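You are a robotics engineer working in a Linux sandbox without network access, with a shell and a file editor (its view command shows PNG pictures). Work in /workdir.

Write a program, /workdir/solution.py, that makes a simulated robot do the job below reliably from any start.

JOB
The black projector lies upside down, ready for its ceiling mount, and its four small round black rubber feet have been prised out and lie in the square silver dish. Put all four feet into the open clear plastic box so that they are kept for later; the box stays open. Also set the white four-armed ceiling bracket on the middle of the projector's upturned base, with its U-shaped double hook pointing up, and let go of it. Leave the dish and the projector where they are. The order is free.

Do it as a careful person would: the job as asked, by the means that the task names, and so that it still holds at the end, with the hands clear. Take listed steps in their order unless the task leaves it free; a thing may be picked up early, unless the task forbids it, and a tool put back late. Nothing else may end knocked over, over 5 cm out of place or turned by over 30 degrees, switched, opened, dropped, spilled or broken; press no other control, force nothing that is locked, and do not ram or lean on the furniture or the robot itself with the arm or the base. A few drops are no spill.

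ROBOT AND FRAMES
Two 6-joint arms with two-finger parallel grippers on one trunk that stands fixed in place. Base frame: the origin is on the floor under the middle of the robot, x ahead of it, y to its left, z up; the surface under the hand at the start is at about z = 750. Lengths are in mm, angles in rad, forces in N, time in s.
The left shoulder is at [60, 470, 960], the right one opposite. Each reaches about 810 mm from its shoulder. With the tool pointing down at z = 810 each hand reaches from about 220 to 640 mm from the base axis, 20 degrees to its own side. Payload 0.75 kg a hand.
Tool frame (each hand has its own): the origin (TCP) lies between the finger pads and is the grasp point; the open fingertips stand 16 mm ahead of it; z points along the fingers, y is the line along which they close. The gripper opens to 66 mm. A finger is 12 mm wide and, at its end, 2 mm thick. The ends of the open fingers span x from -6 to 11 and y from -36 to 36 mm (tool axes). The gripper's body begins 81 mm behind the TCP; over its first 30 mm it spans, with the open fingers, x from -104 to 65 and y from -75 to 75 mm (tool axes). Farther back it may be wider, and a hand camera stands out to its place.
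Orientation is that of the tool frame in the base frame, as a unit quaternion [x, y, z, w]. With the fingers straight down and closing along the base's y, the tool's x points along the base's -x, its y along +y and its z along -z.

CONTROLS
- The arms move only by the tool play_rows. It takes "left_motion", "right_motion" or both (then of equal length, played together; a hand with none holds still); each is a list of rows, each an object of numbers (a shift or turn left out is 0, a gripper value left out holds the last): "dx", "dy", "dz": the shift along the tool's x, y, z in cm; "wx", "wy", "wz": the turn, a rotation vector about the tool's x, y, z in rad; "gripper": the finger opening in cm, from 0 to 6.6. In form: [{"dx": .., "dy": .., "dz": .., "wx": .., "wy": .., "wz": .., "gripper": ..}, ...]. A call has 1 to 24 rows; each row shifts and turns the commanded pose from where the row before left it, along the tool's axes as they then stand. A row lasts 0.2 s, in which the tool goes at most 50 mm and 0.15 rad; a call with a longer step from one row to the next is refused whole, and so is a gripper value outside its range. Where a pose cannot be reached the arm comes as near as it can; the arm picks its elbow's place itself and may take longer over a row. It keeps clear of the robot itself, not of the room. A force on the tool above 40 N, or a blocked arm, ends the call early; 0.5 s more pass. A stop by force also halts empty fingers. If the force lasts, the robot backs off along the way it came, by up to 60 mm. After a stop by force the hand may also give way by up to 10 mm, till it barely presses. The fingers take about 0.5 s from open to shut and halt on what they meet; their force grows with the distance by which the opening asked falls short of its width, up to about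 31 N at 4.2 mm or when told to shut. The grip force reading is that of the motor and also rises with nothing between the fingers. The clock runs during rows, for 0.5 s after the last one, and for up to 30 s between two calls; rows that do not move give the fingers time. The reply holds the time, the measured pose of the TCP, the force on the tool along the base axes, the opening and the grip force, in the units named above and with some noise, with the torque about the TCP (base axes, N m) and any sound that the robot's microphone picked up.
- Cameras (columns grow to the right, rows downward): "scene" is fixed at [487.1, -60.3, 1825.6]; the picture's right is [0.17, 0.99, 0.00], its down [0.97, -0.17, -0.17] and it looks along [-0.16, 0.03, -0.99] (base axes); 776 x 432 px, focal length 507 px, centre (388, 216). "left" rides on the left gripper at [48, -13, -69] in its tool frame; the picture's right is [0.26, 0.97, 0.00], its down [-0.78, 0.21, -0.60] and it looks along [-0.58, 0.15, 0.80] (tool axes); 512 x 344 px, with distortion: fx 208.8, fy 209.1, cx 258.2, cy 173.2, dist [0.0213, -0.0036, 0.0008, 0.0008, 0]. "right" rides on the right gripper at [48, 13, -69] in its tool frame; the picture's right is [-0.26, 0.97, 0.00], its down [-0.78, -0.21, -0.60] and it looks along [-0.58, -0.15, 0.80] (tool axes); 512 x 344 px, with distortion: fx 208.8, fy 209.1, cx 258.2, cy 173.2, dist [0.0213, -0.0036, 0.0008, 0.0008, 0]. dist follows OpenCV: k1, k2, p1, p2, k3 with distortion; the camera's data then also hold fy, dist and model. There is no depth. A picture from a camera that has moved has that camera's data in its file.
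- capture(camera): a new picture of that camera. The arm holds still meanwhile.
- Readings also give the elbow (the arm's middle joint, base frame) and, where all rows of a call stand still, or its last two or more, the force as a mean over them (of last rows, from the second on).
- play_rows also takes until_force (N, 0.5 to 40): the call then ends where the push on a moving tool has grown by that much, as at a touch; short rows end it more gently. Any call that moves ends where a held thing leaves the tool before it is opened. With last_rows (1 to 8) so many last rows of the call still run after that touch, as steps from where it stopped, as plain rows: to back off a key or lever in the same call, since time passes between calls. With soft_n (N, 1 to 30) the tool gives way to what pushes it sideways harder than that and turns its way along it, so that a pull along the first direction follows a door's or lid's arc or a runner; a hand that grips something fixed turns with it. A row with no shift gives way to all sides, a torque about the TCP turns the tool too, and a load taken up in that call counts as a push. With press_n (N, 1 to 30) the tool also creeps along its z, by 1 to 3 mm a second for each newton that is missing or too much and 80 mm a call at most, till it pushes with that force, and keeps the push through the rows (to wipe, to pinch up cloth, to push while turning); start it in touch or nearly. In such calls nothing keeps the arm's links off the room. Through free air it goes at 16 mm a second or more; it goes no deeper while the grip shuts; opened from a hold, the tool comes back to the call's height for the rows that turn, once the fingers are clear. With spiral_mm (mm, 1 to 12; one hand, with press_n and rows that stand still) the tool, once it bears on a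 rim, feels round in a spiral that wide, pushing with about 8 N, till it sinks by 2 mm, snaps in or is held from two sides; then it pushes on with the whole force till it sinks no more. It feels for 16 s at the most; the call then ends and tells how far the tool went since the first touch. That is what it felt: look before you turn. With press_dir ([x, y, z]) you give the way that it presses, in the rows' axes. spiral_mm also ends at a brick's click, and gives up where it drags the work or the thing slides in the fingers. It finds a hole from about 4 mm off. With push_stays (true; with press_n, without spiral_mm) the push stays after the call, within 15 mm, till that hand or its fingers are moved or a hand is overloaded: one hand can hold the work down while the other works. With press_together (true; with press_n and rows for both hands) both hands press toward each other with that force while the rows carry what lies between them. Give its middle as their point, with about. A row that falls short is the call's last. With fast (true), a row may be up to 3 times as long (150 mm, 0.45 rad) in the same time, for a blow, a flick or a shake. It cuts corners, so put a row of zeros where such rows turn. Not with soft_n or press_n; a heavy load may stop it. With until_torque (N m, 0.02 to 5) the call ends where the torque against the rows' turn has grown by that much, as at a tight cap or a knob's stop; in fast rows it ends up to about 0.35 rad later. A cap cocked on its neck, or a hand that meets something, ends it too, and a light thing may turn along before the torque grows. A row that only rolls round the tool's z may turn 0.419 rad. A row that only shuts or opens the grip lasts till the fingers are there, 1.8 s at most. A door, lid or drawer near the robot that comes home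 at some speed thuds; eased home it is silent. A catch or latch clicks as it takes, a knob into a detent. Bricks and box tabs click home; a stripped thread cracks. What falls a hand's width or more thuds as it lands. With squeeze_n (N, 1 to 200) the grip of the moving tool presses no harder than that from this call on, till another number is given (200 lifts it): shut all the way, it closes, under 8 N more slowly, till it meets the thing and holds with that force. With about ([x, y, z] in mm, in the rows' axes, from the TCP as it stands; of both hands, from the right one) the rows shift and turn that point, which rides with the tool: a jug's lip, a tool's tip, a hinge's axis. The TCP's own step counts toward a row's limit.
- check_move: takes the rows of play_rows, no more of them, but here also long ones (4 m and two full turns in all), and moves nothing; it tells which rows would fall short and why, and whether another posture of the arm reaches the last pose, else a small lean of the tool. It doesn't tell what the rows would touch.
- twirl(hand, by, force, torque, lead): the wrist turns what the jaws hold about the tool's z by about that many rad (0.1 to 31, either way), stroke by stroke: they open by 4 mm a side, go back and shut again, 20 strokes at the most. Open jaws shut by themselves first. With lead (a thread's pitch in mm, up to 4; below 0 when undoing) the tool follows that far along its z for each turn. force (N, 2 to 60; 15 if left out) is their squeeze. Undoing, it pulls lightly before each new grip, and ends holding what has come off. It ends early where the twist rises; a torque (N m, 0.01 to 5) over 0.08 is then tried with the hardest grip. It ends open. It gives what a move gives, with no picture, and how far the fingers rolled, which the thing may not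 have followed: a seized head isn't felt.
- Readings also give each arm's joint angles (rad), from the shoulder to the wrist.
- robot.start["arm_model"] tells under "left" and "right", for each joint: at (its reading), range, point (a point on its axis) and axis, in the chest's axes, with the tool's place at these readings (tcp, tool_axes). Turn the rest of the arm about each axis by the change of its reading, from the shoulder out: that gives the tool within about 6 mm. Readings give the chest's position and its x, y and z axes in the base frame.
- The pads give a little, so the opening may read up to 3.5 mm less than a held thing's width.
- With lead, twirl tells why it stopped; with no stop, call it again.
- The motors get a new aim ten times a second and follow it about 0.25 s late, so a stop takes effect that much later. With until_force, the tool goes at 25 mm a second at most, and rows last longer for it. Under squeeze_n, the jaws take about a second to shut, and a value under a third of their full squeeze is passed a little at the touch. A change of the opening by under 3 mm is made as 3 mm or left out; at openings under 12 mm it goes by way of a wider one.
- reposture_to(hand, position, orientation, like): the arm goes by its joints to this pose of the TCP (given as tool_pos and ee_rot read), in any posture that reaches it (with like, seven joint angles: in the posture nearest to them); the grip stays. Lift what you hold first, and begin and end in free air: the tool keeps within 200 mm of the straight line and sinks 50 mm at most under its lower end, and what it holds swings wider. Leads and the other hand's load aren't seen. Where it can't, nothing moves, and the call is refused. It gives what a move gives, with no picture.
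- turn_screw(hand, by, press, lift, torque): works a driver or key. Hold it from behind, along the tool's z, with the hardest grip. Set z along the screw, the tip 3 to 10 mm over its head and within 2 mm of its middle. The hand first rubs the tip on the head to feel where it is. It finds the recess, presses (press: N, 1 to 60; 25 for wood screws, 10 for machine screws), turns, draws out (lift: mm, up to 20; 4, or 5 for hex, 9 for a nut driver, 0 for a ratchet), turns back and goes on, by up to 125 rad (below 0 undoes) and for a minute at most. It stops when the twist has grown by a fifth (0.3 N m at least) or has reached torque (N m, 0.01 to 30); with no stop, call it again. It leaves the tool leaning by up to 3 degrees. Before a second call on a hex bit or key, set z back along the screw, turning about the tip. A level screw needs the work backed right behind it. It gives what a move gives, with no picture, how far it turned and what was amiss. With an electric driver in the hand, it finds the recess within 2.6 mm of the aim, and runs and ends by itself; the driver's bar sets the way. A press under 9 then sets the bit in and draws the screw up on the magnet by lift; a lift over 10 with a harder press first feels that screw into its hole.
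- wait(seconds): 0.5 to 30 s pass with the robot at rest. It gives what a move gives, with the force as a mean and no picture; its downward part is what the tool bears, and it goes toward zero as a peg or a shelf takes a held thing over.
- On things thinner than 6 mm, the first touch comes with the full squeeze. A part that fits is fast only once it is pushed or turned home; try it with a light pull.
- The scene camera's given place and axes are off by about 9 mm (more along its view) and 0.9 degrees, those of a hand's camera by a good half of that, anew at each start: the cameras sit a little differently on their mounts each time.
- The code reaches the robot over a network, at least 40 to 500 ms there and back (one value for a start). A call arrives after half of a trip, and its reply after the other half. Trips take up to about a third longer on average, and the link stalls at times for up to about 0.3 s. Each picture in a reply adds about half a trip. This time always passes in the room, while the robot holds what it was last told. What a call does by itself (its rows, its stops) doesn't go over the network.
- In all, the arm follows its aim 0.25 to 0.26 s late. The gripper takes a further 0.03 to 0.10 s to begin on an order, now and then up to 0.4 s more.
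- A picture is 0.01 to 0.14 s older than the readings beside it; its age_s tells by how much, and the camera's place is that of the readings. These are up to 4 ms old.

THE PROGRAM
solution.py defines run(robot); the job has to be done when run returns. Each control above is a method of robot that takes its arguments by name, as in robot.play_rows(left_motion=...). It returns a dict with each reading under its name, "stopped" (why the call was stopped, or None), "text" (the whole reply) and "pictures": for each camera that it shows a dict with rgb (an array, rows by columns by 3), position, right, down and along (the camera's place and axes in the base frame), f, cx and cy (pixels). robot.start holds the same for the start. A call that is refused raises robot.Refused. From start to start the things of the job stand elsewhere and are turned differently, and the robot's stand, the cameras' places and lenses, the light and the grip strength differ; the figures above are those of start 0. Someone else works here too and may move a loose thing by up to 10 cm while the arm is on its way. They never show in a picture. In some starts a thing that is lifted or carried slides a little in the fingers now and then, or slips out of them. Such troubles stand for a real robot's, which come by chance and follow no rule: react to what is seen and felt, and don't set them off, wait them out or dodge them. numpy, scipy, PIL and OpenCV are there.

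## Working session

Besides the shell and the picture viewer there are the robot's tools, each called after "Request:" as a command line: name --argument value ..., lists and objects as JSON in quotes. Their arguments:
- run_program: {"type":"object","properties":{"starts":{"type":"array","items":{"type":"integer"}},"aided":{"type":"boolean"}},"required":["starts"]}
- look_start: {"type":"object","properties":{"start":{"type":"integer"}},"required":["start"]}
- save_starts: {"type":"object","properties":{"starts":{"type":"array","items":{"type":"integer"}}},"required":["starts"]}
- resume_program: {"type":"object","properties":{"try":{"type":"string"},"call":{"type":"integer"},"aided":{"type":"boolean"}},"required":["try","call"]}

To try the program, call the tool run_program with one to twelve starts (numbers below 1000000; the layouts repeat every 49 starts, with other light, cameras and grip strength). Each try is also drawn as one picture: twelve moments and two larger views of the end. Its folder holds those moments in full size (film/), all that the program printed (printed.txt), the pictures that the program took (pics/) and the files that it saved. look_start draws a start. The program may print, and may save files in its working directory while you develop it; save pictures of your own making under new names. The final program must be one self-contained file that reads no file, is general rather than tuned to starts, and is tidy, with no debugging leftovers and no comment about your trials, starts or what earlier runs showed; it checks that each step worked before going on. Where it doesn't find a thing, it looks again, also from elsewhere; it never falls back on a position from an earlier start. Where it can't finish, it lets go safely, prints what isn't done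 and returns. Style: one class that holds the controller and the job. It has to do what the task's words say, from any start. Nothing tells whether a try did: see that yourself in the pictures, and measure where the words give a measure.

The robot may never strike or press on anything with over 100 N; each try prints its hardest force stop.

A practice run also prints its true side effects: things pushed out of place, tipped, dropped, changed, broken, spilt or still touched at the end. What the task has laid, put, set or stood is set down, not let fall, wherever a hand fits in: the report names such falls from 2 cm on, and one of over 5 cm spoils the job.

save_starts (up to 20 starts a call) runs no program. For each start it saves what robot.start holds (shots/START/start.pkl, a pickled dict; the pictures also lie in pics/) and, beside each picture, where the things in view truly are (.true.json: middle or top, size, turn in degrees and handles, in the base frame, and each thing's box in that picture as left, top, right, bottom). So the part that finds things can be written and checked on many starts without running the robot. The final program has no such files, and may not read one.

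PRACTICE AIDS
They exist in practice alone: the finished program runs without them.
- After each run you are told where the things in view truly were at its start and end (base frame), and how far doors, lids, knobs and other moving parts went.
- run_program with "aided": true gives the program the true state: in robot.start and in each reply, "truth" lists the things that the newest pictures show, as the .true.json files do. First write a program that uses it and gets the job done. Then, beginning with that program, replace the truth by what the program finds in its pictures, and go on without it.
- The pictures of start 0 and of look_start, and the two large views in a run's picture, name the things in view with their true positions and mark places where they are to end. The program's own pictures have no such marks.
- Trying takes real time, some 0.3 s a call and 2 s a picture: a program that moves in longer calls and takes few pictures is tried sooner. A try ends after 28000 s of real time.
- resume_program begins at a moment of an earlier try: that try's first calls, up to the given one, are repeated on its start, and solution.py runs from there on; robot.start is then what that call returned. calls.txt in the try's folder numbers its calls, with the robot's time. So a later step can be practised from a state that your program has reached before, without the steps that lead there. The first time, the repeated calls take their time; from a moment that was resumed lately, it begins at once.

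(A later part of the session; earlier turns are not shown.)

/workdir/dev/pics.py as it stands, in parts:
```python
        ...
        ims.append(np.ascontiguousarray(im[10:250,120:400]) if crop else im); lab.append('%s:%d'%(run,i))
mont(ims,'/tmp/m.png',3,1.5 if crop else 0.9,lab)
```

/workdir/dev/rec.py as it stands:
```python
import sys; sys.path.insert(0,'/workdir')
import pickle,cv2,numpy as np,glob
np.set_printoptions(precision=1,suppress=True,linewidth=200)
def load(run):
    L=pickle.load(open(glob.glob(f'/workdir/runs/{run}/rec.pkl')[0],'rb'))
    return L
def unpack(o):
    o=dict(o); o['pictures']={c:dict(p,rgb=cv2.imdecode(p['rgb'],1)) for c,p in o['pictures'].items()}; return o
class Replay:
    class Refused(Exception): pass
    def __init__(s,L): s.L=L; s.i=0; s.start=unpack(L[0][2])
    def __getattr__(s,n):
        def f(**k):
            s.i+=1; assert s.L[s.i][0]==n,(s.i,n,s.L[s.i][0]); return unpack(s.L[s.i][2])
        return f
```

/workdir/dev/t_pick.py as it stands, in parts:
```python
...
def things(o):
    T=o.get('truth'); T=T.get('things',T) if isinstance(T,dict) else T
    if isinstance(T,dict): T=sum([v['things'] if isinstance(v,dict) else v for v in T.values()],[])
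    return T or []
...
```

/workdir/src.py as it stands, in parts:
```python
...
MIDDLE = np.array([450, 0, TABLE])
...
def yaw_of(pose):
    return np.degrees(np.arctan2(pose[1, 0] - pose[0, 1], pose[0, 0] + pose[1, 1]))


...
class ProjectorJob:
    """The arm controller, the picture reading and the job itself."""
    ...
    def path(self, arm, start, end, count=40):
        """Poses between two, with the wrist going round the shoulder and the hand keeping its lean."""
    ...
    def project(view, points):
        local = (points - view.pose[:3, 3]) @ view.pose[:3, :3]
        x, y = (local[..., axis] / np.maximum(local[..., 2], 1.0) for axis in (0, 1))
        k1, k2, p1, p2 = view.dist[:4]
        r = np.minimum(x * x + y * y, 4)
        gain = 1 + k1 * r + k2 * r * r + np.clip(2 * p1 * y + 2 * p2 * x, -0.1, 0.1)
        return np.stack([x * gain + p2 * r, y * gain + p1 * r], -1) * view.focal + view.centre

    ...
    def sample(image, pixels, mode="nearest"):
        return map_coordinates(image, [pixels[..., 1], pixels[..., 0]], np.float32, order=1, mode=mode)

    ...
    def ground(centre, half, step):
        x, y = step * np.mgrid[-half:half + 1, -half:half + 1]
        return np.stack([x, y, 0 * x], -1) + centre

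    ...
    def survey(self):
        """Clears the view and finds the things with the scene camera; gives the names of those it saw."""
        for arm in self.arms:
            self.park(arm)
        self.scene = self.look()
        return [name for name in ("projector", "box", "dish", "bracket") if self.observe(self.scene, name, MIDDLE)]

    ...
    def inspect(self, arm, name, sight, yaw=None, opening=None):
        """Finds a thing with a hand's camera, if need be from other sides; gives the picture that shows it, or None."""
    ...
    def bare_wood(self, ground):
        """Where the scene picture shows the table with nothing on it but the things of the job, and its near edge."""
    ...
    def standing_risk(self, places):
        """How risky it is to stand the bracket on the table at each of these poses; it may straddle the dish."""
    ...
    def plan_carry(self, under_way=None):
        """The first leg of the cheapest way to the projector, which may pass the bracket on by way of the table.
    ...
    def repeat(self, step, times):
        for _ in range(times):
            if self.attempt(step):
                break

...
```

```bash
cd /workdir; sed -n 760,1100p src.py; cat dev/build.sh; cat dev/suffix.py
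```

```text
    def in_box(self, foot):
        return self.outside("box", foot) < -10

    def foot_grasp(self, arm, foot, others):
        """A pose with the fingertips on both sides of a foot, clear of the dish's wall and of other feet."""
        heading = self.heading(arm, foot)
        turns, leans = combinations(np.arange(-120, 121, 10), np.arange(0, 36, 2.5))
        poses = self.hand_pose(foot, heading + turns, leans, heading)
        tips = apply(poses, [TIP + (x, y, 0) for x in (-5, 0, 5) for y in (-NARROW / 2 - 2, NARROW / 2 + 2)])
        room = np.abs(self.outside("dish", tips) + 4) - 6
        for other in others:
            room = np.minimum(room, np.linalg.norm(tips - other, axis=-1) - 5)
        cost = np.clip(3 - room.min(1), 0, 10) / 3 + np.ptp(tips[..., 2], axis=1) / 4 + np.abs(turns) / 200
        return self.best_pose(arm, poses, cost, NARROW, ("box", "bracket", "projector"))

    def pick_foot(self, arm, foot):
        """Comes down over a foot till a close look finds it under the fingers, and grips it; tells whether it is held."""
        others = []
        for _ in range(3):
            grasp = self.foot_grasp(arm, foot, others)
            if grasp is None:
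                return False
            self.travel(arm, raised(grasp, 22), NARROW)
            self.settle(arm, raised(grasp, 22), 4.0)
            view = self.look(arm)
            if self.within("dish", foot):
                self.observe(view, "dish")
            aimed, feet = foot, self.loose_feet(view, foot, 110)
            if not feet:
                return False
            foot, *others = feet
            if np.linalg.norm(foot - aimed) < 8:
                break
        else:
            return False
        self.pinch(arm, frame(foot - aimed) @ grasp)
        self.lift(arm, 15)
        return self.holds_foot(arm)

    def pinch(self, arm, grasp):
        """Feels for the floor, eases the fingertips off it, shuts them and peels the rubber off by tipping it."""
        self.settle(arm, raised(grasp, 10), 1.6)
        self.touch_down(arm, grasp, 0.5, 0.006)
        floor = raised(grasp, self.height_over(arm, grasp))
        for above in (0.8, 0.0, -0.6, -1.2):
            self.move(arm, raised(floor, above), speed=10.0, free=False)
            if self.height_over(arm, floor) < 1.2:
                break
        if self.miss(arm, grasp) < 4.5:
            arm.taken_at = self.tool(arm)
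            self.grip(arm, 0)
        tipped = raised(self.tool(arm), 1) @ frame(TIP, [(0.16, 0, 0), (-0.16, 0, 0)]) @ frame(-TIP)
        tipped = self.best_pose(arm, tipped, 0, NARROW, ("box", "bracket", "projector"))
        if self.holds_foot(arm) and tipped is not None:
            self.move(arm, tipped, speed=15.0, free=False)

    def box_yaw(self, arm):
        """The hand's yaw at which its fingers open along the box."""
        heading = self.heading(arm, self.things["box"][:3, 3])
        return heading + wrap(yaw_of(self.things["box"]) + 90 - heading, 180)

    def dish_clings(self, view):
        """Whether a hand's picture shows the dish hanging under the held foot."""
        fit = self.match(view, "dish", self.tool(view.arm) @ self.carried(view.arm, "dish"), 12, 5)
        return fit.matched > max(0.17, 0.6 * fit.seen)

    def put_foot(self, arm):
        """Brings the held foot down to the floor of the box and lets go; tells whether it was held till then."""
        for _ in range(4):
            view = self.inspect(arm, "box", (-10, 0, 50), self.box_yaw(arm))
            if not view or not self.holds_foot(arm) or self.dish_clings(view):
                return False
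            spot = apply(self.things["box"], (*BOX_SPOTS[self.feet_in_box % FEET], FLOORS["box"] + 56))
            leans = np.arange(0, 13.0)
            poses = self.hand_pose(spot, self.box_yaw(arm), leans, self.heading(arm, spot), (0, 0, TIP[2] - 50))
            goal = self.best_pose(arm, poses, leans / 4, NARROW, ("bracket", "projector"))
            if goal is None:
                return False
            if np.linalg.norm((goal - self.tool(arm))[:2, 3]) < 50:
                self.settle(arm, raised(goal, 70), 3.0)
                self.lower(arm, goal)
                held = self.holds_foot(arm)
                self.let_go(arm)
                return held
        return False

    def count_feet(self, arm):
        """Counts the feet in the box, from more sides if some seem to be missing."""
        counts = []
        for turn in (0, 50, -50):
            view = self.inspect(arm, "box", (0, 0, 70), self.box_yaw(arm) + turn, WIDE)
            if view:
                counts.append(sum(self.in_box(foot) for foot in self.feet_in(view, self.things["box"][:3, 3], 90)))
                self.feet_in_box = max(counts)
                if self.feet_in_box >= FEET:
                    break

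    def loose_feet(self, view, centre, reach):
        """The feet outside the box that a picture shows, nearest first, but for spots that twice gave no foot."""
        feet = [foot for foot in (self.feet_in(view, centre, reach) if view else []) if not self.in_box(foot)
                and sum(np.linalg.norm(foot - spot) < 6 for spot in self.missed_spots) < 2]
        return sorted(feet, key=lambda foot: np.linalg.norm(foot - centre))

    def feet_to_fetch(self):
        """Yields feet that are not yet in the box: those in the dish, then those on the table round about."""
        arm = self.nearest_arm(self.things["dish"][:3, 3], self.things["box"][:3, 3])
        if self.feet_in_box < FEET:
            view = self.inspect(arm, "dish", (-10, 0, 100), opening=WIDE)
            yield from self.loose_feet(view, self.things["dish"][:3, 3], 60)
        self.count_feet(arm)
        if self.feet_in_box < FEET:
            self.survey()
            dish, box = (self.things[name][:3, 3] for name in ("dish", "box"))
            middle = (dish + box) / 2
            round_about = apply(level(middle, np.arange(0, 360, 60)), [(170, 0, 0)])[:, 0]
            for place in [middle, *self.loose_feet(self.scene, middle, 350)[:5], dish, box, *round_about]:
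                view = self.look_at(arm, place, (-20, 0, 130), self.heading(arm, place) - 30, WIDE)
                yield from self.loose_feet(view, place, 130)

    def stow_foot(self):
        """Moves one foot into the box; tells whether there is none left to move."""
        for foot in self.feet_to_fetch():
            arm = self.nearest_arm(foot, self.things["box"][:3, 3])
            if self.foot_grasp(arm, foot, []) is None:
                continue
            if not self.pick_foot(arm, foot):
                self.missed_spots.append(foot)
            elif self.put_foot(arm):
                self.feet_in_box += 1
            if arm.taken_at is not None:
                self.free_hand(arm)
            return False
        return True

    # ------------------------------------------------------------------ the bracket

    def bare_wood(self, ground):
        """Where the scene picture shows the table with nothing on it but the things of the job, and its near edge."""
        redness, seen = self.overhead(self.scene, self.scene.redness, ground)
        grey = np.median(redness[self.within("projector", ground)])
        wood = np.median(redness[seen & (redness > grey + 0.15)])
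        share = cv2.medianBlur((redness - grey) / (wood - grey), 3)
        bare = np.uint8(seen & (share > 0.35) & (share < 1.6))
        edge = ground[(bare.mean(1) > 0.3).argmax(), 0, 0]
        covered = apply(self.things["bracket"], self.models["bracket"].edges[:, :3])
        bare[cKDTree(self.cast(self.scene, covered, TABLE)).query(ground)[0] < 18] = 1
        bare[self.gap(ground, BLOCKS) < 14] = 1
        return bare, edge

    def standing_risk(self, places):
        """How risky it is to stand the bracket on the table at each of these poses; it may straddle the dish."""
        step, half, rim = 4.0, 125, 10.5
        bare, table_edge = self.bare_wood(self.ground(MIDDLE, half, step))
        room = step * cv2.distanceTransform(bare, cv2.DIST_L2, 5)
        arms = np.vstack([ARM_HOLES + along * unit(ARM_HOLES - ARM_ROOTS) for along in (1, -12, -24, -42)])
        disc = self.outline(121, 121, 60.5, frame(), spacing=30)[:, :2]
        risk = np.zeros(len(places))
        for part, over_dish in ((arms[:-4], np.inf), (np.vstack([arms[-4:], disc]), 0.7)):
            open_ = np.isfinite(risk)
            points = apply(places[open_], np.pad(part, ((0, 0), (0, 1))))
            clearance = np.minimum(self.gap(points, ("box", "projector")), points[..., 0] - table_edge).min(1) - rim
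            unknown = self.sample(room, (points - MIDDLE)[..., 1::-1] / step + half).min(1) - rim
            beside_dish = 2 * self.shortfall((self.outside("dish", points).min(1) - rim - 1) / 20)
            risk[open_] += (3 * self.shortfall((clearance - 5) / 25) + 4 * self.shortfall(np.maximum(unknown, 0) / 26)
                            + np.minimum(beside_dish, over_dish))
        return risk

    def holding_cost(self, arm, poses):
        cost = self.strain(arm, poses)
        able = np.isfinite(cost)
        cost[able] += 3 * self.crowding(poses[able], WIDE, ("box", "projector"))
        return cost

    def plan_carry(self, under_way=None):
        """The first leg of the cheapest way to the projector, which may pass the bracket on by way of the table.

        A leg has an arm, a hold (the hand's pose in the bracket's frame), the place to which the bracket is slid before
        it is lifted, and its goal. A leg under way keeps its arm and hold. Gives None where there is no way.
        """
        x, y, yaw = combinations(np.arange(240, 640, 9), np.arange(-200, 201, 9), np.arange(0, 360, 6))
        rests = level(np.stack([x, y, 0 * x + TABLE], 1), yaw)
        reaches = np.array([self.reach(arm, rests) for arm in self.arms])
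        rests = rests[(reaches.min(0) < 670) & (reaches.max(0) < 730)]
        risk = self.standing_risk(rests)
        askew, flip = combinations([0, -4, 4, -8, 8], [0, 180])
        ends = np.vstack([self.things["projector"] @ level(SEAT, askew + flip), rests[np.isfinite(risk)]])
        risk = np.r_[np.abs(askew) / 4, risk[np.isfinite(risk)]]

        lengths = np.arange(0, 161, 10)
        shifts = apply(level((0, 0, 0), np.arange(0, 360, 20)), np.outer(lengths, [1, 0, 0]))
        slid = frame(shifts.reshape(-1, 3)) @ self.things["bracket"]
        sliding = self.standing_risk(slid).reshape(shifts.shape[:2]) + 1 + lengths / 80
        sliding = np.maximum.accumulate(np.where(lengths > 0, sliding, 0), axis=1).ravel()

        legs = []
        for arm in self.arms:
            for yaw, lean in zip(*combinations([HOOK_YAW, HOOK_YAW + 180], np.arange(0, 56, 5))):
                hold = self.hand_pose(HOOK_GRIP, yaw, lean, grip=TIP - [0, 0, 10])
                holding, lifting = self.holding_cost(arm, ends @ hold), self.lifting_strain(arm, ends @ hold)
                here = self.holding_cost(arm, slid @ hold)
                starting = sliding + np.maximum(here[0], here) + self.lifting_strain(arm, slid @ hold)
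                legs.append(SimpleNamespace(
                    number=len(legs), arm=arm, hold=hold, slid=slid[starting.argmin()], starting=starting.min(),
                    taking=holding + lifting, ending=holding + lifting / 3 + risk + 2 + (lean / 50) ** 4))
        remaining = np.where(np.arange(len(ends)) < len(askew), 0, np.inf)
        for _ in range(2):
            remaining = np.min([remaining] + [leg.taking + (leg.ending + remaining).min() for leg in legs], 0)
        for leg in legs:
            leg.goal = ends[(leg.ending + remaining).argmin()]
            leg.cost = (leg.ending + remaining).min() + (0 if under_way else leg.starting)
        best = legs[under_way.number] if under_way else min(legs, key=lambda leg: leg.cost)
        return best if np.isfinite(best.cost) else None

    def take_bracket(self, leg):
        """Grips the bracket across both plates of its hook, if it is still where the plan had it, and slides it."""
        arm, planned = leg.arm, self.things["bracket"]
        if not self.inspect(arm, "bracket", (-60, 0, 150), yaw_of(planned @ leg.hold @ DOWN), WIDE):
            return False
        grasp = self.things["bracket"] @ leg.hold
        if (np.linalg.norm(change(planned, self.things["bracket"]) * [1, 1, 1, 0, 0, 200]) > 40
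                or self.best_pose(arm, grasp[None], 0, WIDE, ("box", "projector")) is None):
            return False
        self.travel(arm, raised(grasp, 50))
        self.settle(arm, raised(grasp, 50), 3.0)
        fit = self.match(self.look(), "bracket", self.things["bracket"], 120, 45)
        if fit.matched > 0.3 and np.linalg.norm(change(self.things["bracket"], fit.pose)[:2]) > 12:
            return False
        self.lower(arm, grasp)
        self.settle(arm, grasp, 2.0)
        slide = frame((leg.slid - planned)[:3, 3])
        if abs(self.grip(arm, 0) - HOOK_WIDTH) > 4:
            self.let_go(arm)
            return False
        if slide[:3, 3].any():
            self.move(arm, slide @ grasp, speed=4.0, free=False)
            self.things["bracket"] = frame((self.tool(arm) - grasp)[:3, 3] * [1, 1, 0]) @ self.things["bracket"]
        arm.taken_at = self.tool(arm)
        return self.holds_bracket(arm)

    def carry_over(self, arm, goal):
        """Lifts the held bracket and carries it over what stands between, till it hangs a little above its goal."""
        points = [*self.hand_points(WIDE), *apply(self.carried(arm), self.models["bracket"].edges[::3, :3])]
        for pose in self.overpass(arm, goal, points, ("box", "projector")):
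            self.move(arm, pose, speed=16.0)
            self.settle(arm, pose, 4.0)

    def carry_bracket(self, leg):
        """Carries the held bracket along a leg, lines it up under the scene camera and sets it down."""
        arm, carried = leg.arm, self.carried(leg.arm)
        for _ in range(3):
            self.carry_over(arm, leg.goal @ leg.hold)
            view, before = self.look(), dict(self.things)
            if not any([self.observe(view, name) and np.linalg.norm(change(before[name], self.things[name])[:2]) > 15
                        for name in ("projector", "box", "dish")]):
                break
            leg = self.plan_carry(leg)
            if leg is None:
                raise InterruptedError("there is no place left for the bracket")
        self.lower(arm, raised(leg.goal @ leg.hold, 25))
        hanging = self.tool(arm) @ carried
        fit = self.match(self.look(), "bracket", hanging, 30, 15)
        if fit.matched > 0.25:
            carried = np.linalg.inv(self.tool(arm)) @ level((*fit.pose[:2, 3], hanging[2, 3]), yaw_of(fit.pose))
        goal = leg.goal @ np.linalg.inv(carried)
        self.settle(arm, raised(goal, 18), 2.5)
        self.touch_down(arm, goal, 2, 0.016)
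        self.things["bracket"] = leg.goal
        self.doubt[self.slot("bracket"), self.slot("bracket")] += [1e4, 1e4, 1]
        self.let_go(arm)

    def bracket_seated(self):
        off = change(self.things["projector"] @ frame(SEAT), self.things["bracket"])
        return np.linalg.norm(off[:3]) < 9 and abs(wrap(np.degrees(off[5]), 180)) < 11

    def move_bracket(self):
        """Moves the bracket one leg nearer to its seat; tells whether there is no leg left to do."""
        if not self.find("bracket", "projector"):
            return True
        self.seated = self.bracket_seated()
        leg = None if self.seated else self.plan_carry()
        if leg and self.take_bracket(leg):
            try:
                self.carry_bracket(leg)
            except InterruptedError:
                leg.arm.caution *= 3
                raise
        return leg is None

    # ------------------------------------------------------------------ the job

    def repeat(self, step, times):
        for _ in range(times):
            if self.attempt(step):
                break

    def run(self):
        self.attempt(self.find, *BLOCKS)
        can_stow = "dish" in self.things and "box" in self.things
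        if can_stow:
            self.repeat(self.stow_foot, 4 * FEET)
        self.repeat(self.move_bracket, 12)
        if can_stow and self.feet_in_box < FEET:
            self.repeat(self.stow_foot, 2 * FEET)
        for arm in self.arms:
            self.attempt(self.park, arm)
        if self.feet_in_box < FEET:
            print(f"Not done: only {self.feet_in_box} of {FEET} rubber feet were seen in the box.")
        if not self.seated:
            print("Not done: the bracket was not seen on the middle of the projector.")


def run(robot):
    ProjectorJob(robot).run()
#!/bin/sh
# dev build: src.py + recorder (+ optional hook file)
cd /workdir && cat src.py dev/suffix.py $1 > solution.py && python3 -c "import ast;ast.parse(open('solution.py').read())"


# ---------------------------------------------------------------- development recorder
import pickle as _pk, time as _time, traceback as _tb
class _Rec:
    def __init__(s, r): s.r=r; s.start=r.start; s.Refused=r.Refused; s.log=[('start',{},s._pack(r.start))]
    def _pack(s,o):
        o=dict(o); o['pictures']={c:dict(p,rgb=cv2.imencode('.png',np.asarray(p['rgb'],np.uint8))[1]) for c,p in (o.get('pictures') or {}).items()}; return o
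    def __getattr__(s,n):
        def f(**k):
            o=getattr(s.r,n)(**k); s.log.append((n,k,s._pack(o))); return o
        return f
def _fmt(v):
    if isinstance(v,np.ndarray) and v.shape==(4,4):
        d=v@DOWN if v[2,2]<0 else v
        return '<%.1f %.1f %.1f y%.1f t%.1f>'%(*v[:3,3],yaw_of(d),np.degrees(np.arccos(min(1,d[2,2]))))
    if isinstance(v,np.ndarray): return str(np.round(v,1).tolist()) if v.size<8 else 'arr%s'%(v.shape,)
    if isinstance(v,SimpleNamespace):
        return v.name[0].upper() if hasattr(v,'name') else 'fit(%s %.2f/%.2f)'%(_fmt(v.pose),v.matched,v.seen) if hasattr(v,'matched') else 'leg(%s hold%s slid%s goal%s)'%(_fmt(v.arm),_fmt(v.hold),_fmt(v.slid),_fmt(v.goal)) if hasattr(v,'slid') else 'view'+'RLS'[v.index]
    if isinstance(v,(list,tuple)): return '('+', '.join(map(_fmt,v))+')'
    if isinstance(v,float): return '%.1f'%v
    return str(v)
def _trace(job,rec,out):
    depth=[0]
    def wrapm(n):
        f=getattr(job,n)
        def g(*a,**k):
            i=len(out); out.append('%s unfinished'%n); depth[0]+=1; c=len(rec.log)
            try: r=f(*a,**k)
            except InterruptedError as ex:
                out[i]='%3d %s%s%s CUT %s'%(c,' '*(depth[0]-1),n,_fmt(a),str(ex)[:60]); raise
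            finally: depth[0]-=1
            x=''
            if n=='move':
                e=job.tool(a[0]); x=' err %s rot %.1f lag %s g %.1f'%(_fmt(apply(e,TIP)-apply(a[-1],TIP)),np.degrees(np.linalg.norm(change(e,a[-1])[3:])),np.round(a[0].extra_lag[int(job.holds_bracket(a[0]))]*1000).astype(int).tolist(),job.opening(a[0])); a=(a[0],a[-1]); k={}
            if n=='learn': x=' now %s errs %s'%(_fmt(job.things[a[1]]),_fmt(job.errors[a[0].index]*(57.3 if a[0].arm else np.array([1,1,1,57.3,57.3,57.3])))); a=a[:2]
            out[i]='%3d %s%s%s -> %s%s'%(c,' '*depth[0],n,_fmt(a+tuple(k.values())),_fmt(r),x); return r
        g.__name__=n; setattr(job,n,g)
    for n in 'move settle touch_down grip match learn survey inspect feet_in pick_foot put_foot count_feet stow_foot move_bracket plan_carry take_bracket carry_bracket carry_over bracket_seated lower sync free_hand let_go find pinch'.split():
        if hasattr(job,n): wrapm(n)
def run(robot):
    rec=_Rec(robot); job=ProjectorJob(rec); out=[]; _trace(job,rec,out); t=_time.process_time()
    try: _hook(job); job.run()
    except Exception: out.append(_tb.format_exc()); print(out[-1][-600:])
    finally:
        open('trace.txt','w').write('\n'.join(out)+'\n'); _pk.dump(rec.log,open('rec.pkl','wb'))
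        print('calls',len(rec.log),'seated',job.seated,'cpu',round(_time.process_time()-t),'feet',job.feet_in_box)
def _hook(job): pass
```

```bash
cd /workdir; cat dev/ed.py; cat dev/t_feet.py; cat dev/t_feet_stat.py; cat dev/t_plan3.py; cat dev/t_end.py; ls runs | tail -40; ls shots | wc -l
```

```text
import re
class Ed:
    def __init__(s,p='/workdir/src.py'): s.p=p; s.t=open(p).read()
    def sub(s,a,b):
        assert s.t.count(a)==1,(s.t.count(a),a); s.t=s.t.replace(a,b)
    def method(s,name,new):
        m=re.search(r'^(    @staticmethod\n)?    def %s\(.*?(?=^    def |^    @|^    # ---|^\ndef )'%name,s.t,re.S|re.M); assert m,name
        s.t=s.t[:m.start()]+(new.strip('\n')+'\n\n' if new else '')+s.t[m.end():]
    def save(s): compile(s.t,'x','exec'); open(s.p,'w').write(s.t)
import sys,inspect,textwrap; sys.path.insert(0,'/workdir/dev')
from t_pick import *
import src
from src import *
code=textwrap.dedent(inspect.getsource(ProjectorJob.feet_in))
code=code.replace("                feet.append(place)","""                feet.append(place)
                m=np.uint8(labels==k); rim=cv2.morphologyEx(m,cv2.MORPH_GRADIENT,np.ones((3,3)))>0
                core=np.median(light[m>0]); ring=(cv2.dilate(m,np.ones((13,13)))>0)&(cv2.dilate(m,np.ones((9,9)))==0)
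                g=np.hypot(*np.gradient(light))/step; gl=np.hypot(*np.gradient(np.log(light+5)))/step
                FEAT[tuple(place)]=(np.median(g[rim])/(np.median(light[ring])-core),np.median(gl[rim]),np.linalg.norm(place-view.pose[:3,3]),limit,short,long,np.median(shade[m>0]))""")
src.FEAT={}; exec(code,src.__dict__); ProjectorJob.feet_in=src.feet_in
class One:
    def __init__(s,st): s.start=st
    def capture(s,camera): return s.next
rows=[]
for run in sys.argv[2:]:
    L=load(run); R=One(unpack(L[0][2])); J=ProjectorJob(R)
    for i,(f,k,o) in enumerate(L[:140]):
        if f!='capture': J.reading=o; continue
        R.next=unpack(o)
        if k['camera']=='scene':
            if len(J.things)<4:
                for a in J.arms: a.parked=True
                J.survey()
            continue
        a=J.arms[k['camera']=='left']; v=J.look(a); p=J.tool(a)[:3,3]
        n=min(('dish','box','bracket'),key=lambda n:np.linalg.norm(J.things[n][:2,3]-p[:2]))
        if not J.observe(v,n): continue
        T=[t['centre'] for x in (o,J.reading) for t in things(x) if 'rubber' in t['name']]
        for ft in J.feet_in(v,p,130):
            d=min([np.linalg.norm(ft[:2]-t[:2]) for t in T]+[99]); rows.append((run,i,n,d,'dish' if J.within('dish',ft) else 'box' if J.within('box',ft) else 'table',*src.FEAT[tuple(ft)],float(J.outside('dish',ft))))
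pickle.dump(rows,open(sys.argv[1],'wb'))
import pickle,numpy as np
np.set_printoptions(precision=2,suppress=True,linewidth=200)
R=pickle.load(open('/tmp/f1.pkl','rb'))+pickle.load(open('/tmp/f2.pkl','rb'))
for w in ('dish','box','table'):
    for tr in (1,0):
        A=np.array([r[5:] for r in R if r[4]==w and (r[3]<8)==tr])
        if len(A): print(w,tr,len(A),'sharp',np.percentile(A[:,0],[0,3,50,90,100]),'log',np.percentile(A[:,1],[0,3,50,90,100]),'short',np.percentile(A[:,4],[0,3,50,100]),'out',np.percentile(A[:,7],[0,50,100]))
import sys,time; sys.path.insert(0,'/workdir/dev'); sys.path.insert(0,'/workdir')
import geo,pickle
from solution import *
from solution import _fmt
class Fake:
    def __init__(s,st): s.start=st; s.next=st
    def capture(s,camera): return s.next
N={'dish':'screw dish','box':'food box','bracket':'ceiling bracket','projector':'projector'}
for s in map(int,sys.argv[1:]) if sys.argv[1:] else range(35):
    st,T=geo.start(s); J=ProjectorJob(Fake(st))
    for n,m in N.items(): t=T[m][0]; J.things[n]=level((*t['centre'][:2],750),t['yaw']+44.2*(n=='bracket'))
    d=J.things['dish'][:3,3]
    J.bare_wood=lambda g:(np.uint8((g[...,0]>d[0]-100)&(g[...,0]<d[0]+380)&~((g[...,0]>d[0]+300)&(abs(g[...,1]-d[1]+240)<12))),d[0]-100)
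    o=[]
    for k in range(4):
        leg=J.plan_carry()
        if leg is None: o.append('NONE'); break
        sl=np.linalg.norm((leg.slid-J.things['bracket'])[:3,3]); g=np.array([leg.slid@leg.hold,leg.goal@leg.hold]); J.things['bracket']=B=leg.goal
        E=apply(B,J.models['bracket'].edges[:,:3])
        o.append('c%.1f %s t%d%s T%d/%d cr %.1f/%.1f'%(leg.cost,leg.arm.name[0],np.degrees(np.arccos(-leg.hold[2,2]))+.5,' SLIDE%d'%sl if sl else '',*J.lever(leg.arm,g),*J.crowding(g,66,('box','projector')))+('' if B[2,3]>800 else ' (%d,%d) gap %d dish %d'%(*B[:2,3],J.gap(E,('box','projector')).min(),J.outside('dish',E[E[:,2]<760]).min())))
        if J.bracket_seated(): break
    print(s,' | '.join(o))
import sys; sys.path.insert(0,'/workdir/dev')
from t_pick import *
for run in sys.argv[1:]:
    L=load(run); last={}; first={}
    for f,k,o in L:
        for t in things(o): last[t['name']]=t; first.setdefault(t['name'],t)
    b,p=last['ceiling bracket'],last['projector']; a=np.radians(p['yaw']); d=np.subtract(b['centre'],p['centre'])
    print(run,'seat (%.0f %.0f) z%d yaw %.0f tilt %d'%(d[0]*np.cos(a)+d[1]*np.sin(a),-d[0]*np.sin(a)+d[1]*np.cos(a),b['centre'][2],(b['yaw']+44.2-p['yaw']+90)%360-90,b['tilt']),
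      ' '.join('%s %.0f/%.0f'%(n[-4:],np.linalg.norm(np.subtract(last[n]['centre'],first[n]['centre'])),last[n]['yaw']-first[n]['yaw']) for n in ('screw dish','food box','projector')),'stops',[i for i,x in enumerate(L) if x[2].get('stopped')])
003_start11
004_start0
005_start0
005_start3
006_start0
007_start1
007_start10
007_start25
007_start27
007_start3
007_start9
008_start1
008_start9
009_start9
010_start1
010_start4
011_start1
011_start17
011_start27
012_start25
013_start27
014_start27
015_start25
015_start27
016_start27
017_start14
017_start17
017_start4
017_start7
018_start17
018_start19
018_start27
018_start31
018_start4
018_start9
019_start4
020_start25
021_start25
35
```

```bash
cd /workdir; cat dev/t_pick.py | head -30; cat > dev/t_17.py <<'E'
import sys; sys.path.insert(0,'/workdir/dev')
from t_pick import *
import src
from src import *
class One:
    def __init__(s,st): s.start=st
    def capture(s,camera): return s.next
run=sys.argv[1]
L=load(run); R=One(unpack(L[0][2])); J=ProjectorJob(R)
idx=[i for i,(f,k,o) in enumerate(L) if f=='capture' and k['camera']=='scene']
print(idx)
for a in J.arms: a.parked=True
R.next=unpack(L[idx[-1]][2]); print(J.survey())
for n,p in J.things.items(): print(n,p[:3,3].round(1),round(yaw_of(p),1))
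for t in things(L[idx[-1]][2]): print(t['name'],t['centre'],t['yaw'])
g=J.ground(MIDDLE,125,4.0); bare,edge=J.bare_wood(g); print('edge',edge)
leg=J.plan_carry(); print(leg and (leg.cost,leg.arm.name,leg.goal[:3,3]))
rgb=R.next['pictures']['scene']['rgb']; px=J.project(J.scene,g)
im=np.stack([J.sample(np.float32(rgb[...,c]),px) for c in (2,1,0)],-1)
cv2.imwrite('/tmp/m.png',cv2.resize(np.hstack([im,np.repeat(bare[...,None]*255,3,-1)]).astype(np.uint8),None,fx=2,fy=2))
E
OMP_NUM_THREADS=1 python3 dev/t_17.py 018_start17; grep -n "learn" runs/018_start17/trace.txt | tail -4
```

```text
import sys,re; sys.path.insert(0,'/workdir/dev')
from rec import *
def things(o):
    T=o.get('truth'); T=T.get('things',T) if isinstance(T,dict) else T
    if isinstance(T,dict): T=sum([v['things'] if isinstance(v,dict) else v for v in T.values()],[])
    return T or []
if __name__=='__main__':
  for run in sys.argv[1:]:
    L=load(run); D={}
    for i,(f,k,o) in enumerate(L):
        d=[t['centre'] for t in things(o) if 'dish' in t['name']]
        D[i]=np.array(d[0]) if d else D.get(i-1,np.zeros(3))
    inside=False; out=''
    for l in open(f'/workdir/runs/{run}/trace.txt'):
        m=re.match(r'\s*(\d+) ( *)(\w+)',l)
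        if not m: continue
        c,dep,n=int(m[1]),len(m[2]),m[3]
        if n=='pick_foot': inside=dep; out+='\n%d %s:'%(c,l.split('->')[-1].strip()); continue
        if inside is False: continue
        if dep<=inside: inside=False; continue
        dd=D[c]-D[c-1] if c in D else np.zeros(3); s=' D(%d,%d,%d)'%tuple(dd) if dd.any() else ''
        if n=='move':
            z=float(re.search(r'<\S+ \S+ (\S+) y\S+ t(\S+)>',l)[1]); e=re.search(r'err (\[.*?\])',l); e=eval(e[1]) if e else [0,0,0]
            if out.endswith(':'): out+=' t'+re.search(r' t(\S+)>',l)[1]
            out+=' %.1f>%.1f%s'%(z-770.3,z+e[2]-770.3,s)
        if n=='grip': out+=' G%s%s'%(l.split('->')[-1].strip(),s)
    print(run,out)
[5, 25, 59, 89, 117, 129]
['projector', 'box', 'dish', 'bracket']
projector [443.1 224.3 750. ] -49.0
box [ 368.4 -187.6  750. ] 5.2
dish [337.6 -62.5 750. ] 0.5
bracket [ 570.7 -161.3  750. ] -45.7
rubber foot [384.0, -183.0, 757.0] -96.0
food box [360.0, -176.0, 780.0] 5.0
rubber foot [350.0, -186.0, 757.0] -19.0
rubber foot [336.0, -181.0, 757.0] -91.0
rubber foot [367.0, -178.0, 757.0] 0.0
ceiling bracket [560.0, -150.0, 775.0] -90.0
projector [438.0, 233.0, 810.0] -49.0
screw dish [329.0, -51.0, 756.0] -90.0
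lid [380.0, -600.0, 763.0] -90.0
dust filter [368.0, 360.0, 817.0] -49.0
edge 242.0
None
254:130    learn(viewS, projector) -> None now <436.1 233.0 750.0 y-49.3 t0.0> errs [-5.4, 0.1, -19.0, -0.2, -0.4, 0.3]
256:130    learn(viewS, box) -> None now <359.8 -179.3 750.0 y5.2 t0.0> errs [-5.4, 0.0, -19.0, -0.2, -0.4, 0.3]
258:130    learn(viewS, dish) -> None now <328.6 -52.0 750.0 y0.1 t0.0> errs [-6.2, -0.0, -19.3, -0.2, -0.4, 0.4]
260:130    learn(viewS, bracket) -> None now <560.5 -152.5 750.0 y-46.0 t0.0> errs [-6.1, -0.0, -19.3, -0.2, -0.4, 0.4]
```

View /tmp/m.png

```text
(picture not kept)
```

```bash
cd /workdir; cat >> dev/t_17.py <<'E'
import inspect,textwrap
code=textwrap.dedent(inspect.getsource(ProjectorJob.plan_carry)).replace("    best = legs[","    globals()['DBG']=locals().copy()\n    best = legs[")
exec(code,src.__dict__); src.plan_carry(J); D=src.DBG
print('ends',len(D['ends']),'finite remaining',np.isfinite(D['remaining']).sum(),'slides',np.isfinite(D['sliding']).sum())
for l in D['legs']:
    if np.isfinite(l.starting) or np.isfinite(l.ending[:10]).any() : print(l.number,l.arm.name,'start %.1f'%l.starting,'seat %.1f'%l.ending[:10].min(),'rests',np.isfinite(l.ending[10:]).sum(),np.isfinite(l.taking[10:]).sum())
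print(np.round(D['sliding'].reshape(18,-1)[:,:8],1))
print(J.standing_risk(J.things['bracket'][None]))
E
OMP_NUM_THREADS=1 python3 dev/t_17.py 018_start17 | tail -50; sh dev/build.sh; OMP_NUM_THREADS=1 python3 dev/t_plan3.py
```

```text
5 right start 2.2 seat inf rests 17 17
6 right start 1.2 seat inf rests 20 20
7 right start 0.8 seat inf rests 22 22
8 right start 0.5 seat inf rests 14 14
9 right start 0.3 seat inf rests 13 13
10 right start 0.2 seat inf rests 16 16
11 right start 0.2 seat inf rests 10 10
24 left start inf seat 2.0 rests 0 0
25 left start inf seat 2.0 rests 0 0
26 left start inf seat 2.0 rests 0 0
27 left start inf seat 2.0 rests 0 0
28 left start inf seat 2.0 rests 0 0
29 left start inf seat 2.1 rests 0 0
30 left start inf seat 2.1 rests 0 0
31 left start inf seat 2.2 rests 0 0
32 left start inf seat 2.4 rests 0 0
33 left start inf seat 2.7 rests 0 0
34 left start inf seat 3.0 rests 0 0
35 left start inf seat 3.5 rests 0 0
36 left start inf seat 2.0 rests 0 0
37 left start inf seat 2.0 rests 0 0
38 left start inf seat 2.0 rests 0 0
39 left start inf seat 2.0 rests 0 0
40 left start inf seat 2.0 rests 0 0
41 left start inf seat 2.1 rests 0 0
42 left start inf seat 2.1 rests 0 0
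43 left start inf seat 2.2 rests 0 0
44 left start inf seat 2.4 rests 0 0
45 left start inf seat 2.7 rests 0 0
46 left start inf seat 3.0 rests 0 0
47 left start inf seat 3.5 rests 0 0
[[ 0.   3.3  5.   5.4  5.8  6.5  6.8  6.8]
 [ 0.   2.9  4.4  5.4  5.5  5.6  5.6  6.9]
 [ 0.   2.4  3.4  4.6  4.8  4.8  5.8  5.9]
 [ 0.   2.   2.2  2.4  2.4  2.4  2.9  3.4]
 [ 0.   1.8  1.8  1.8  1.8  1.8  1.9  2.9]
 [ 0.   1.9  1.9  1.9  1.9  2.4  4.3  6.5]
 [ 0.   2.4  2.4  2.4  2.4  3.2  7.   inf]
 [ 0.   3.3  3.3  3.3  3.7  5.   inf  inf]
 [ 0.   4.5  5.9  7.6 10.4  inf  inf  inf]
 [ 0.   5.9  inf  inf  inf  inf  inf  inf]
 [ 0.   inf  inf  inf  inf  inf  inf  inf]
 [ 0.   inf  inf  inf  inf  inf  inf  inf]
 [ 0.   inf  inf  inf  inf  inf  inf  inf]
 [ 0.   inf  inf  inf  inf  inf  inf  inf]
 [ 0.   inf  inf  inf  inf  inf  inf  inf]
 [ 0.   5.8  inf  inf  inf  inf  inf  inf]
 [ 0.   4.5  5.   5.4  6.5  8.   8.5  8.5]
 [ 0.   3.8  4.8  6.1  7.1  9.2  9.8  9.9]]
[2.6]
0 c11.1 r t25 T1006/981 cr 0.0/0.0 (402,-29) gap 25 dish 26 | c7.5 l t25 T1076/727 cr 0.5/0.0
1 c7.0 r t40 T1020/1013 cr 0.0/0.0 (402,16) gap 24 dish 22 | c2.5 l t20 T1020/686 cr 0.0/0.0
2 c9.2 r t40 T1020/998 cr 0.0/0.0 (402,-38) gap 63 dish 5 | c3.7 l t30 T1056/735 cr 0.0/0.0
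3 c9.3 r t45 SLIDE20 T1023/1000 cr 0.0/0.0 (348,34) gap 9 dish 32 | c2.0 l t20 T961/663 cr 0.0/0.0
4 c13.2 r t30 SLIDE50 T996/1004 cr 0.0/0.0 (402,-56) gap 6 dish 21 | c4.7 l t40 T1067/656 cr 0.0/0.0
5 c8.3 r t30 T997/1004 cr 0.0/0.0 (393,-11) gap 17 dish 13 | c2.3 l t30 T1013/710 cr 0.0/0.0
6 c5.8 r t40 T1020/1037 cr 0.0/0.0 (411,25) gap 68 dish 25 | c2.1 l t30 T999/670 cr 0.0/0.0
7 c15.9 r t25 T1006/882 cr 0.0/0.0 (384,-101) gap 17 dish 20 | c8.7 l t45 T1104/978 cr 0.0/0.0
8 c9.3 r t40 T1020/998 cr 0.0/0.0 (402,-38) gap 45 dish 5 | c3.7 l t30 T1056/751 cr 0.0/0.0
9 c6.0 r t20 T982/903 cr 0.0/0.0 (303,-29) gap 23 dish 41 | c3.1 l t35 T1020/700 cr 0.0/0.0
10 c7.1 r t25 SLIDE50 T1007/986 cr 0.0/0.0 (357,-2) gap 27 dish 60 | c2.6 l t35 T1014/667 cr 0.0/0.0
11 c14.7 r t40 SLIDE50 T1013/1023 cr 0.0/0.0 (438,-47) gap 58 dish 15 | c6.8 l t40 T1085/869 cr 0.2/0.0
12 c12.3 r t30 T1039/937 cr 0.0/0.2 (384,-56) gap 20 dish 21 | c3.9 l t35 T1056/847 cr 0.0/0.0
13 c14.3 r t35 SLIDE50 T1019/1025 cr 0.1/0.0 (438,-47) gap 54 dish 15 | c6.2 l t45 T1074/782 cr 0.0/0.0
14 c17.5 r t35 SLIDE60 T1001/1036 cr 0.0/0.0 (438,-47) gap 35 dish 19 | c8.0 l t35 T1095/873 cr 0.4/0.0
15 c9.0 r t40 SLIDE30 T1022/998 cr 0.0/0.0 (357,25) gap 9 dish 39 | c2.2 l t25 T982/736 cr 0.0/0.0
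16 c5.8 r t40 T1020/1037 cr 0.0/0.0 (411,25) gap 40 dish 25 | c2.1 l t30 T999/700 cr 0.0/0.0
17 c21.2 r t30 T1039/967 cr 0.0/0.2 (384,-47) gap 6 dish 21 | c9.3 l t20 T1081/833 cr 0.9/0.0
18 c9.5 r t30 SLIDE50 T996/1002 cr 0.0/0.0 (402,-20) gap 41 dish 6 | c3.0 l t30 T1036/792 cr 0.0/0.0
19 c11.7 r t50 T1051/1044 cr 0.0/0.3 (393,7) gap 28 dish 13 | c2.1 l t20 T1006/688 cr 0.0/0.0
20 c12.9 r t40 T1021/940 cr 0.0/0.0 (384,-56) gap 40 dish 20 | c5.5 l t30 T1067/761 cr 0.4/0.0
21 c10.1 r t35 SLIDE39 T1006/995 cr 0.0/0.0 (402,-20) gap 33 dish 6 | c3.6 l t30 T1037/672 cr 0.2/0.0
22 c5.3 r t15 T945/970 cr 0.0/0.0 (357,-20) gap 24 dish 19 | c2.1 l t25 T1009/817 cr 0.0/0.0
23 c8.0 r t40 T1021/926 cr 0.0/0.0 (348,-20) gap 21 dish 35 | c3.7 l t40 T1036/710 cr 0.0/0.0
24 c13.8 r t30 SLIDE60 T1011/983 cr 0.0/0.0 (393,-20) gap 8 dish 34 | c6.3 l t50 T1070/862 cr 0.0/0.0
25 c5.8 r t40 T1020/1037 cr 0.0/0.0 (411,25) gap 89 dish 25 | c2.1 l t30 T1000/534 cr 0.0/0.0
26 c6.6 r t30 SLIDE50 T996/1008 cr 0.0/0.0 (348,25) gap 41 dish 40 | c2.1 l t25 T974/520 cr 0.0/0.0
27 c11.3 r t30 SLIDE30 T1043/1033 cr 0.0/0.2 (393,-2) gap 17 dish 14 | c2.3 l t25 T1007/776 cr 0.1/0.0
28 c7.0 r t30 SLIDE50 T996/993 cr 0.0/0.0 (366,-2) gap 28 dish 51 | c2.4 l t35 T1012/821 cr 0.0/0.0
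29 c10.7 r t40 T1020/951 cr 0.0/0.0 (384,-47) gap 20 dish 18 | c3.4 l t35 T1039/812 cr 0.0/0.0
30 c6.6 r t35 SLIDE39 T1004/999 cr 0.0/0.0 (348,25) gap 49 dish 40 | c2.1 l t25 T974/666 cr 0.0/0.0
31 c16.9 r t35 SLIDE39 T998/1038 cr 0.0/0.0 (429,-20) gap 9 dish 19 | c6.1 l t35 T1051/1021 cr 0.7/0.0
32 c6.6 r t30 SLIDE50 T996/1008 cr 0.0/0.0 (348,25) gap 68 dish 40 | c2.1 l t25 T974/663 cr 0.0/0.0
33 c4.8 r t20 T982/1007 cr 0.0/0.0 (357,16) gap 32 dish 42 | c2.0 l t20 T978/649 cr 0.0/0.0
34 c4.1 r t25 T923/1000 cr 0.0/0.0 (366,16) gap 29 dish 65 | c2.1 l t25 T986/511 cr 0.0/0.0
```

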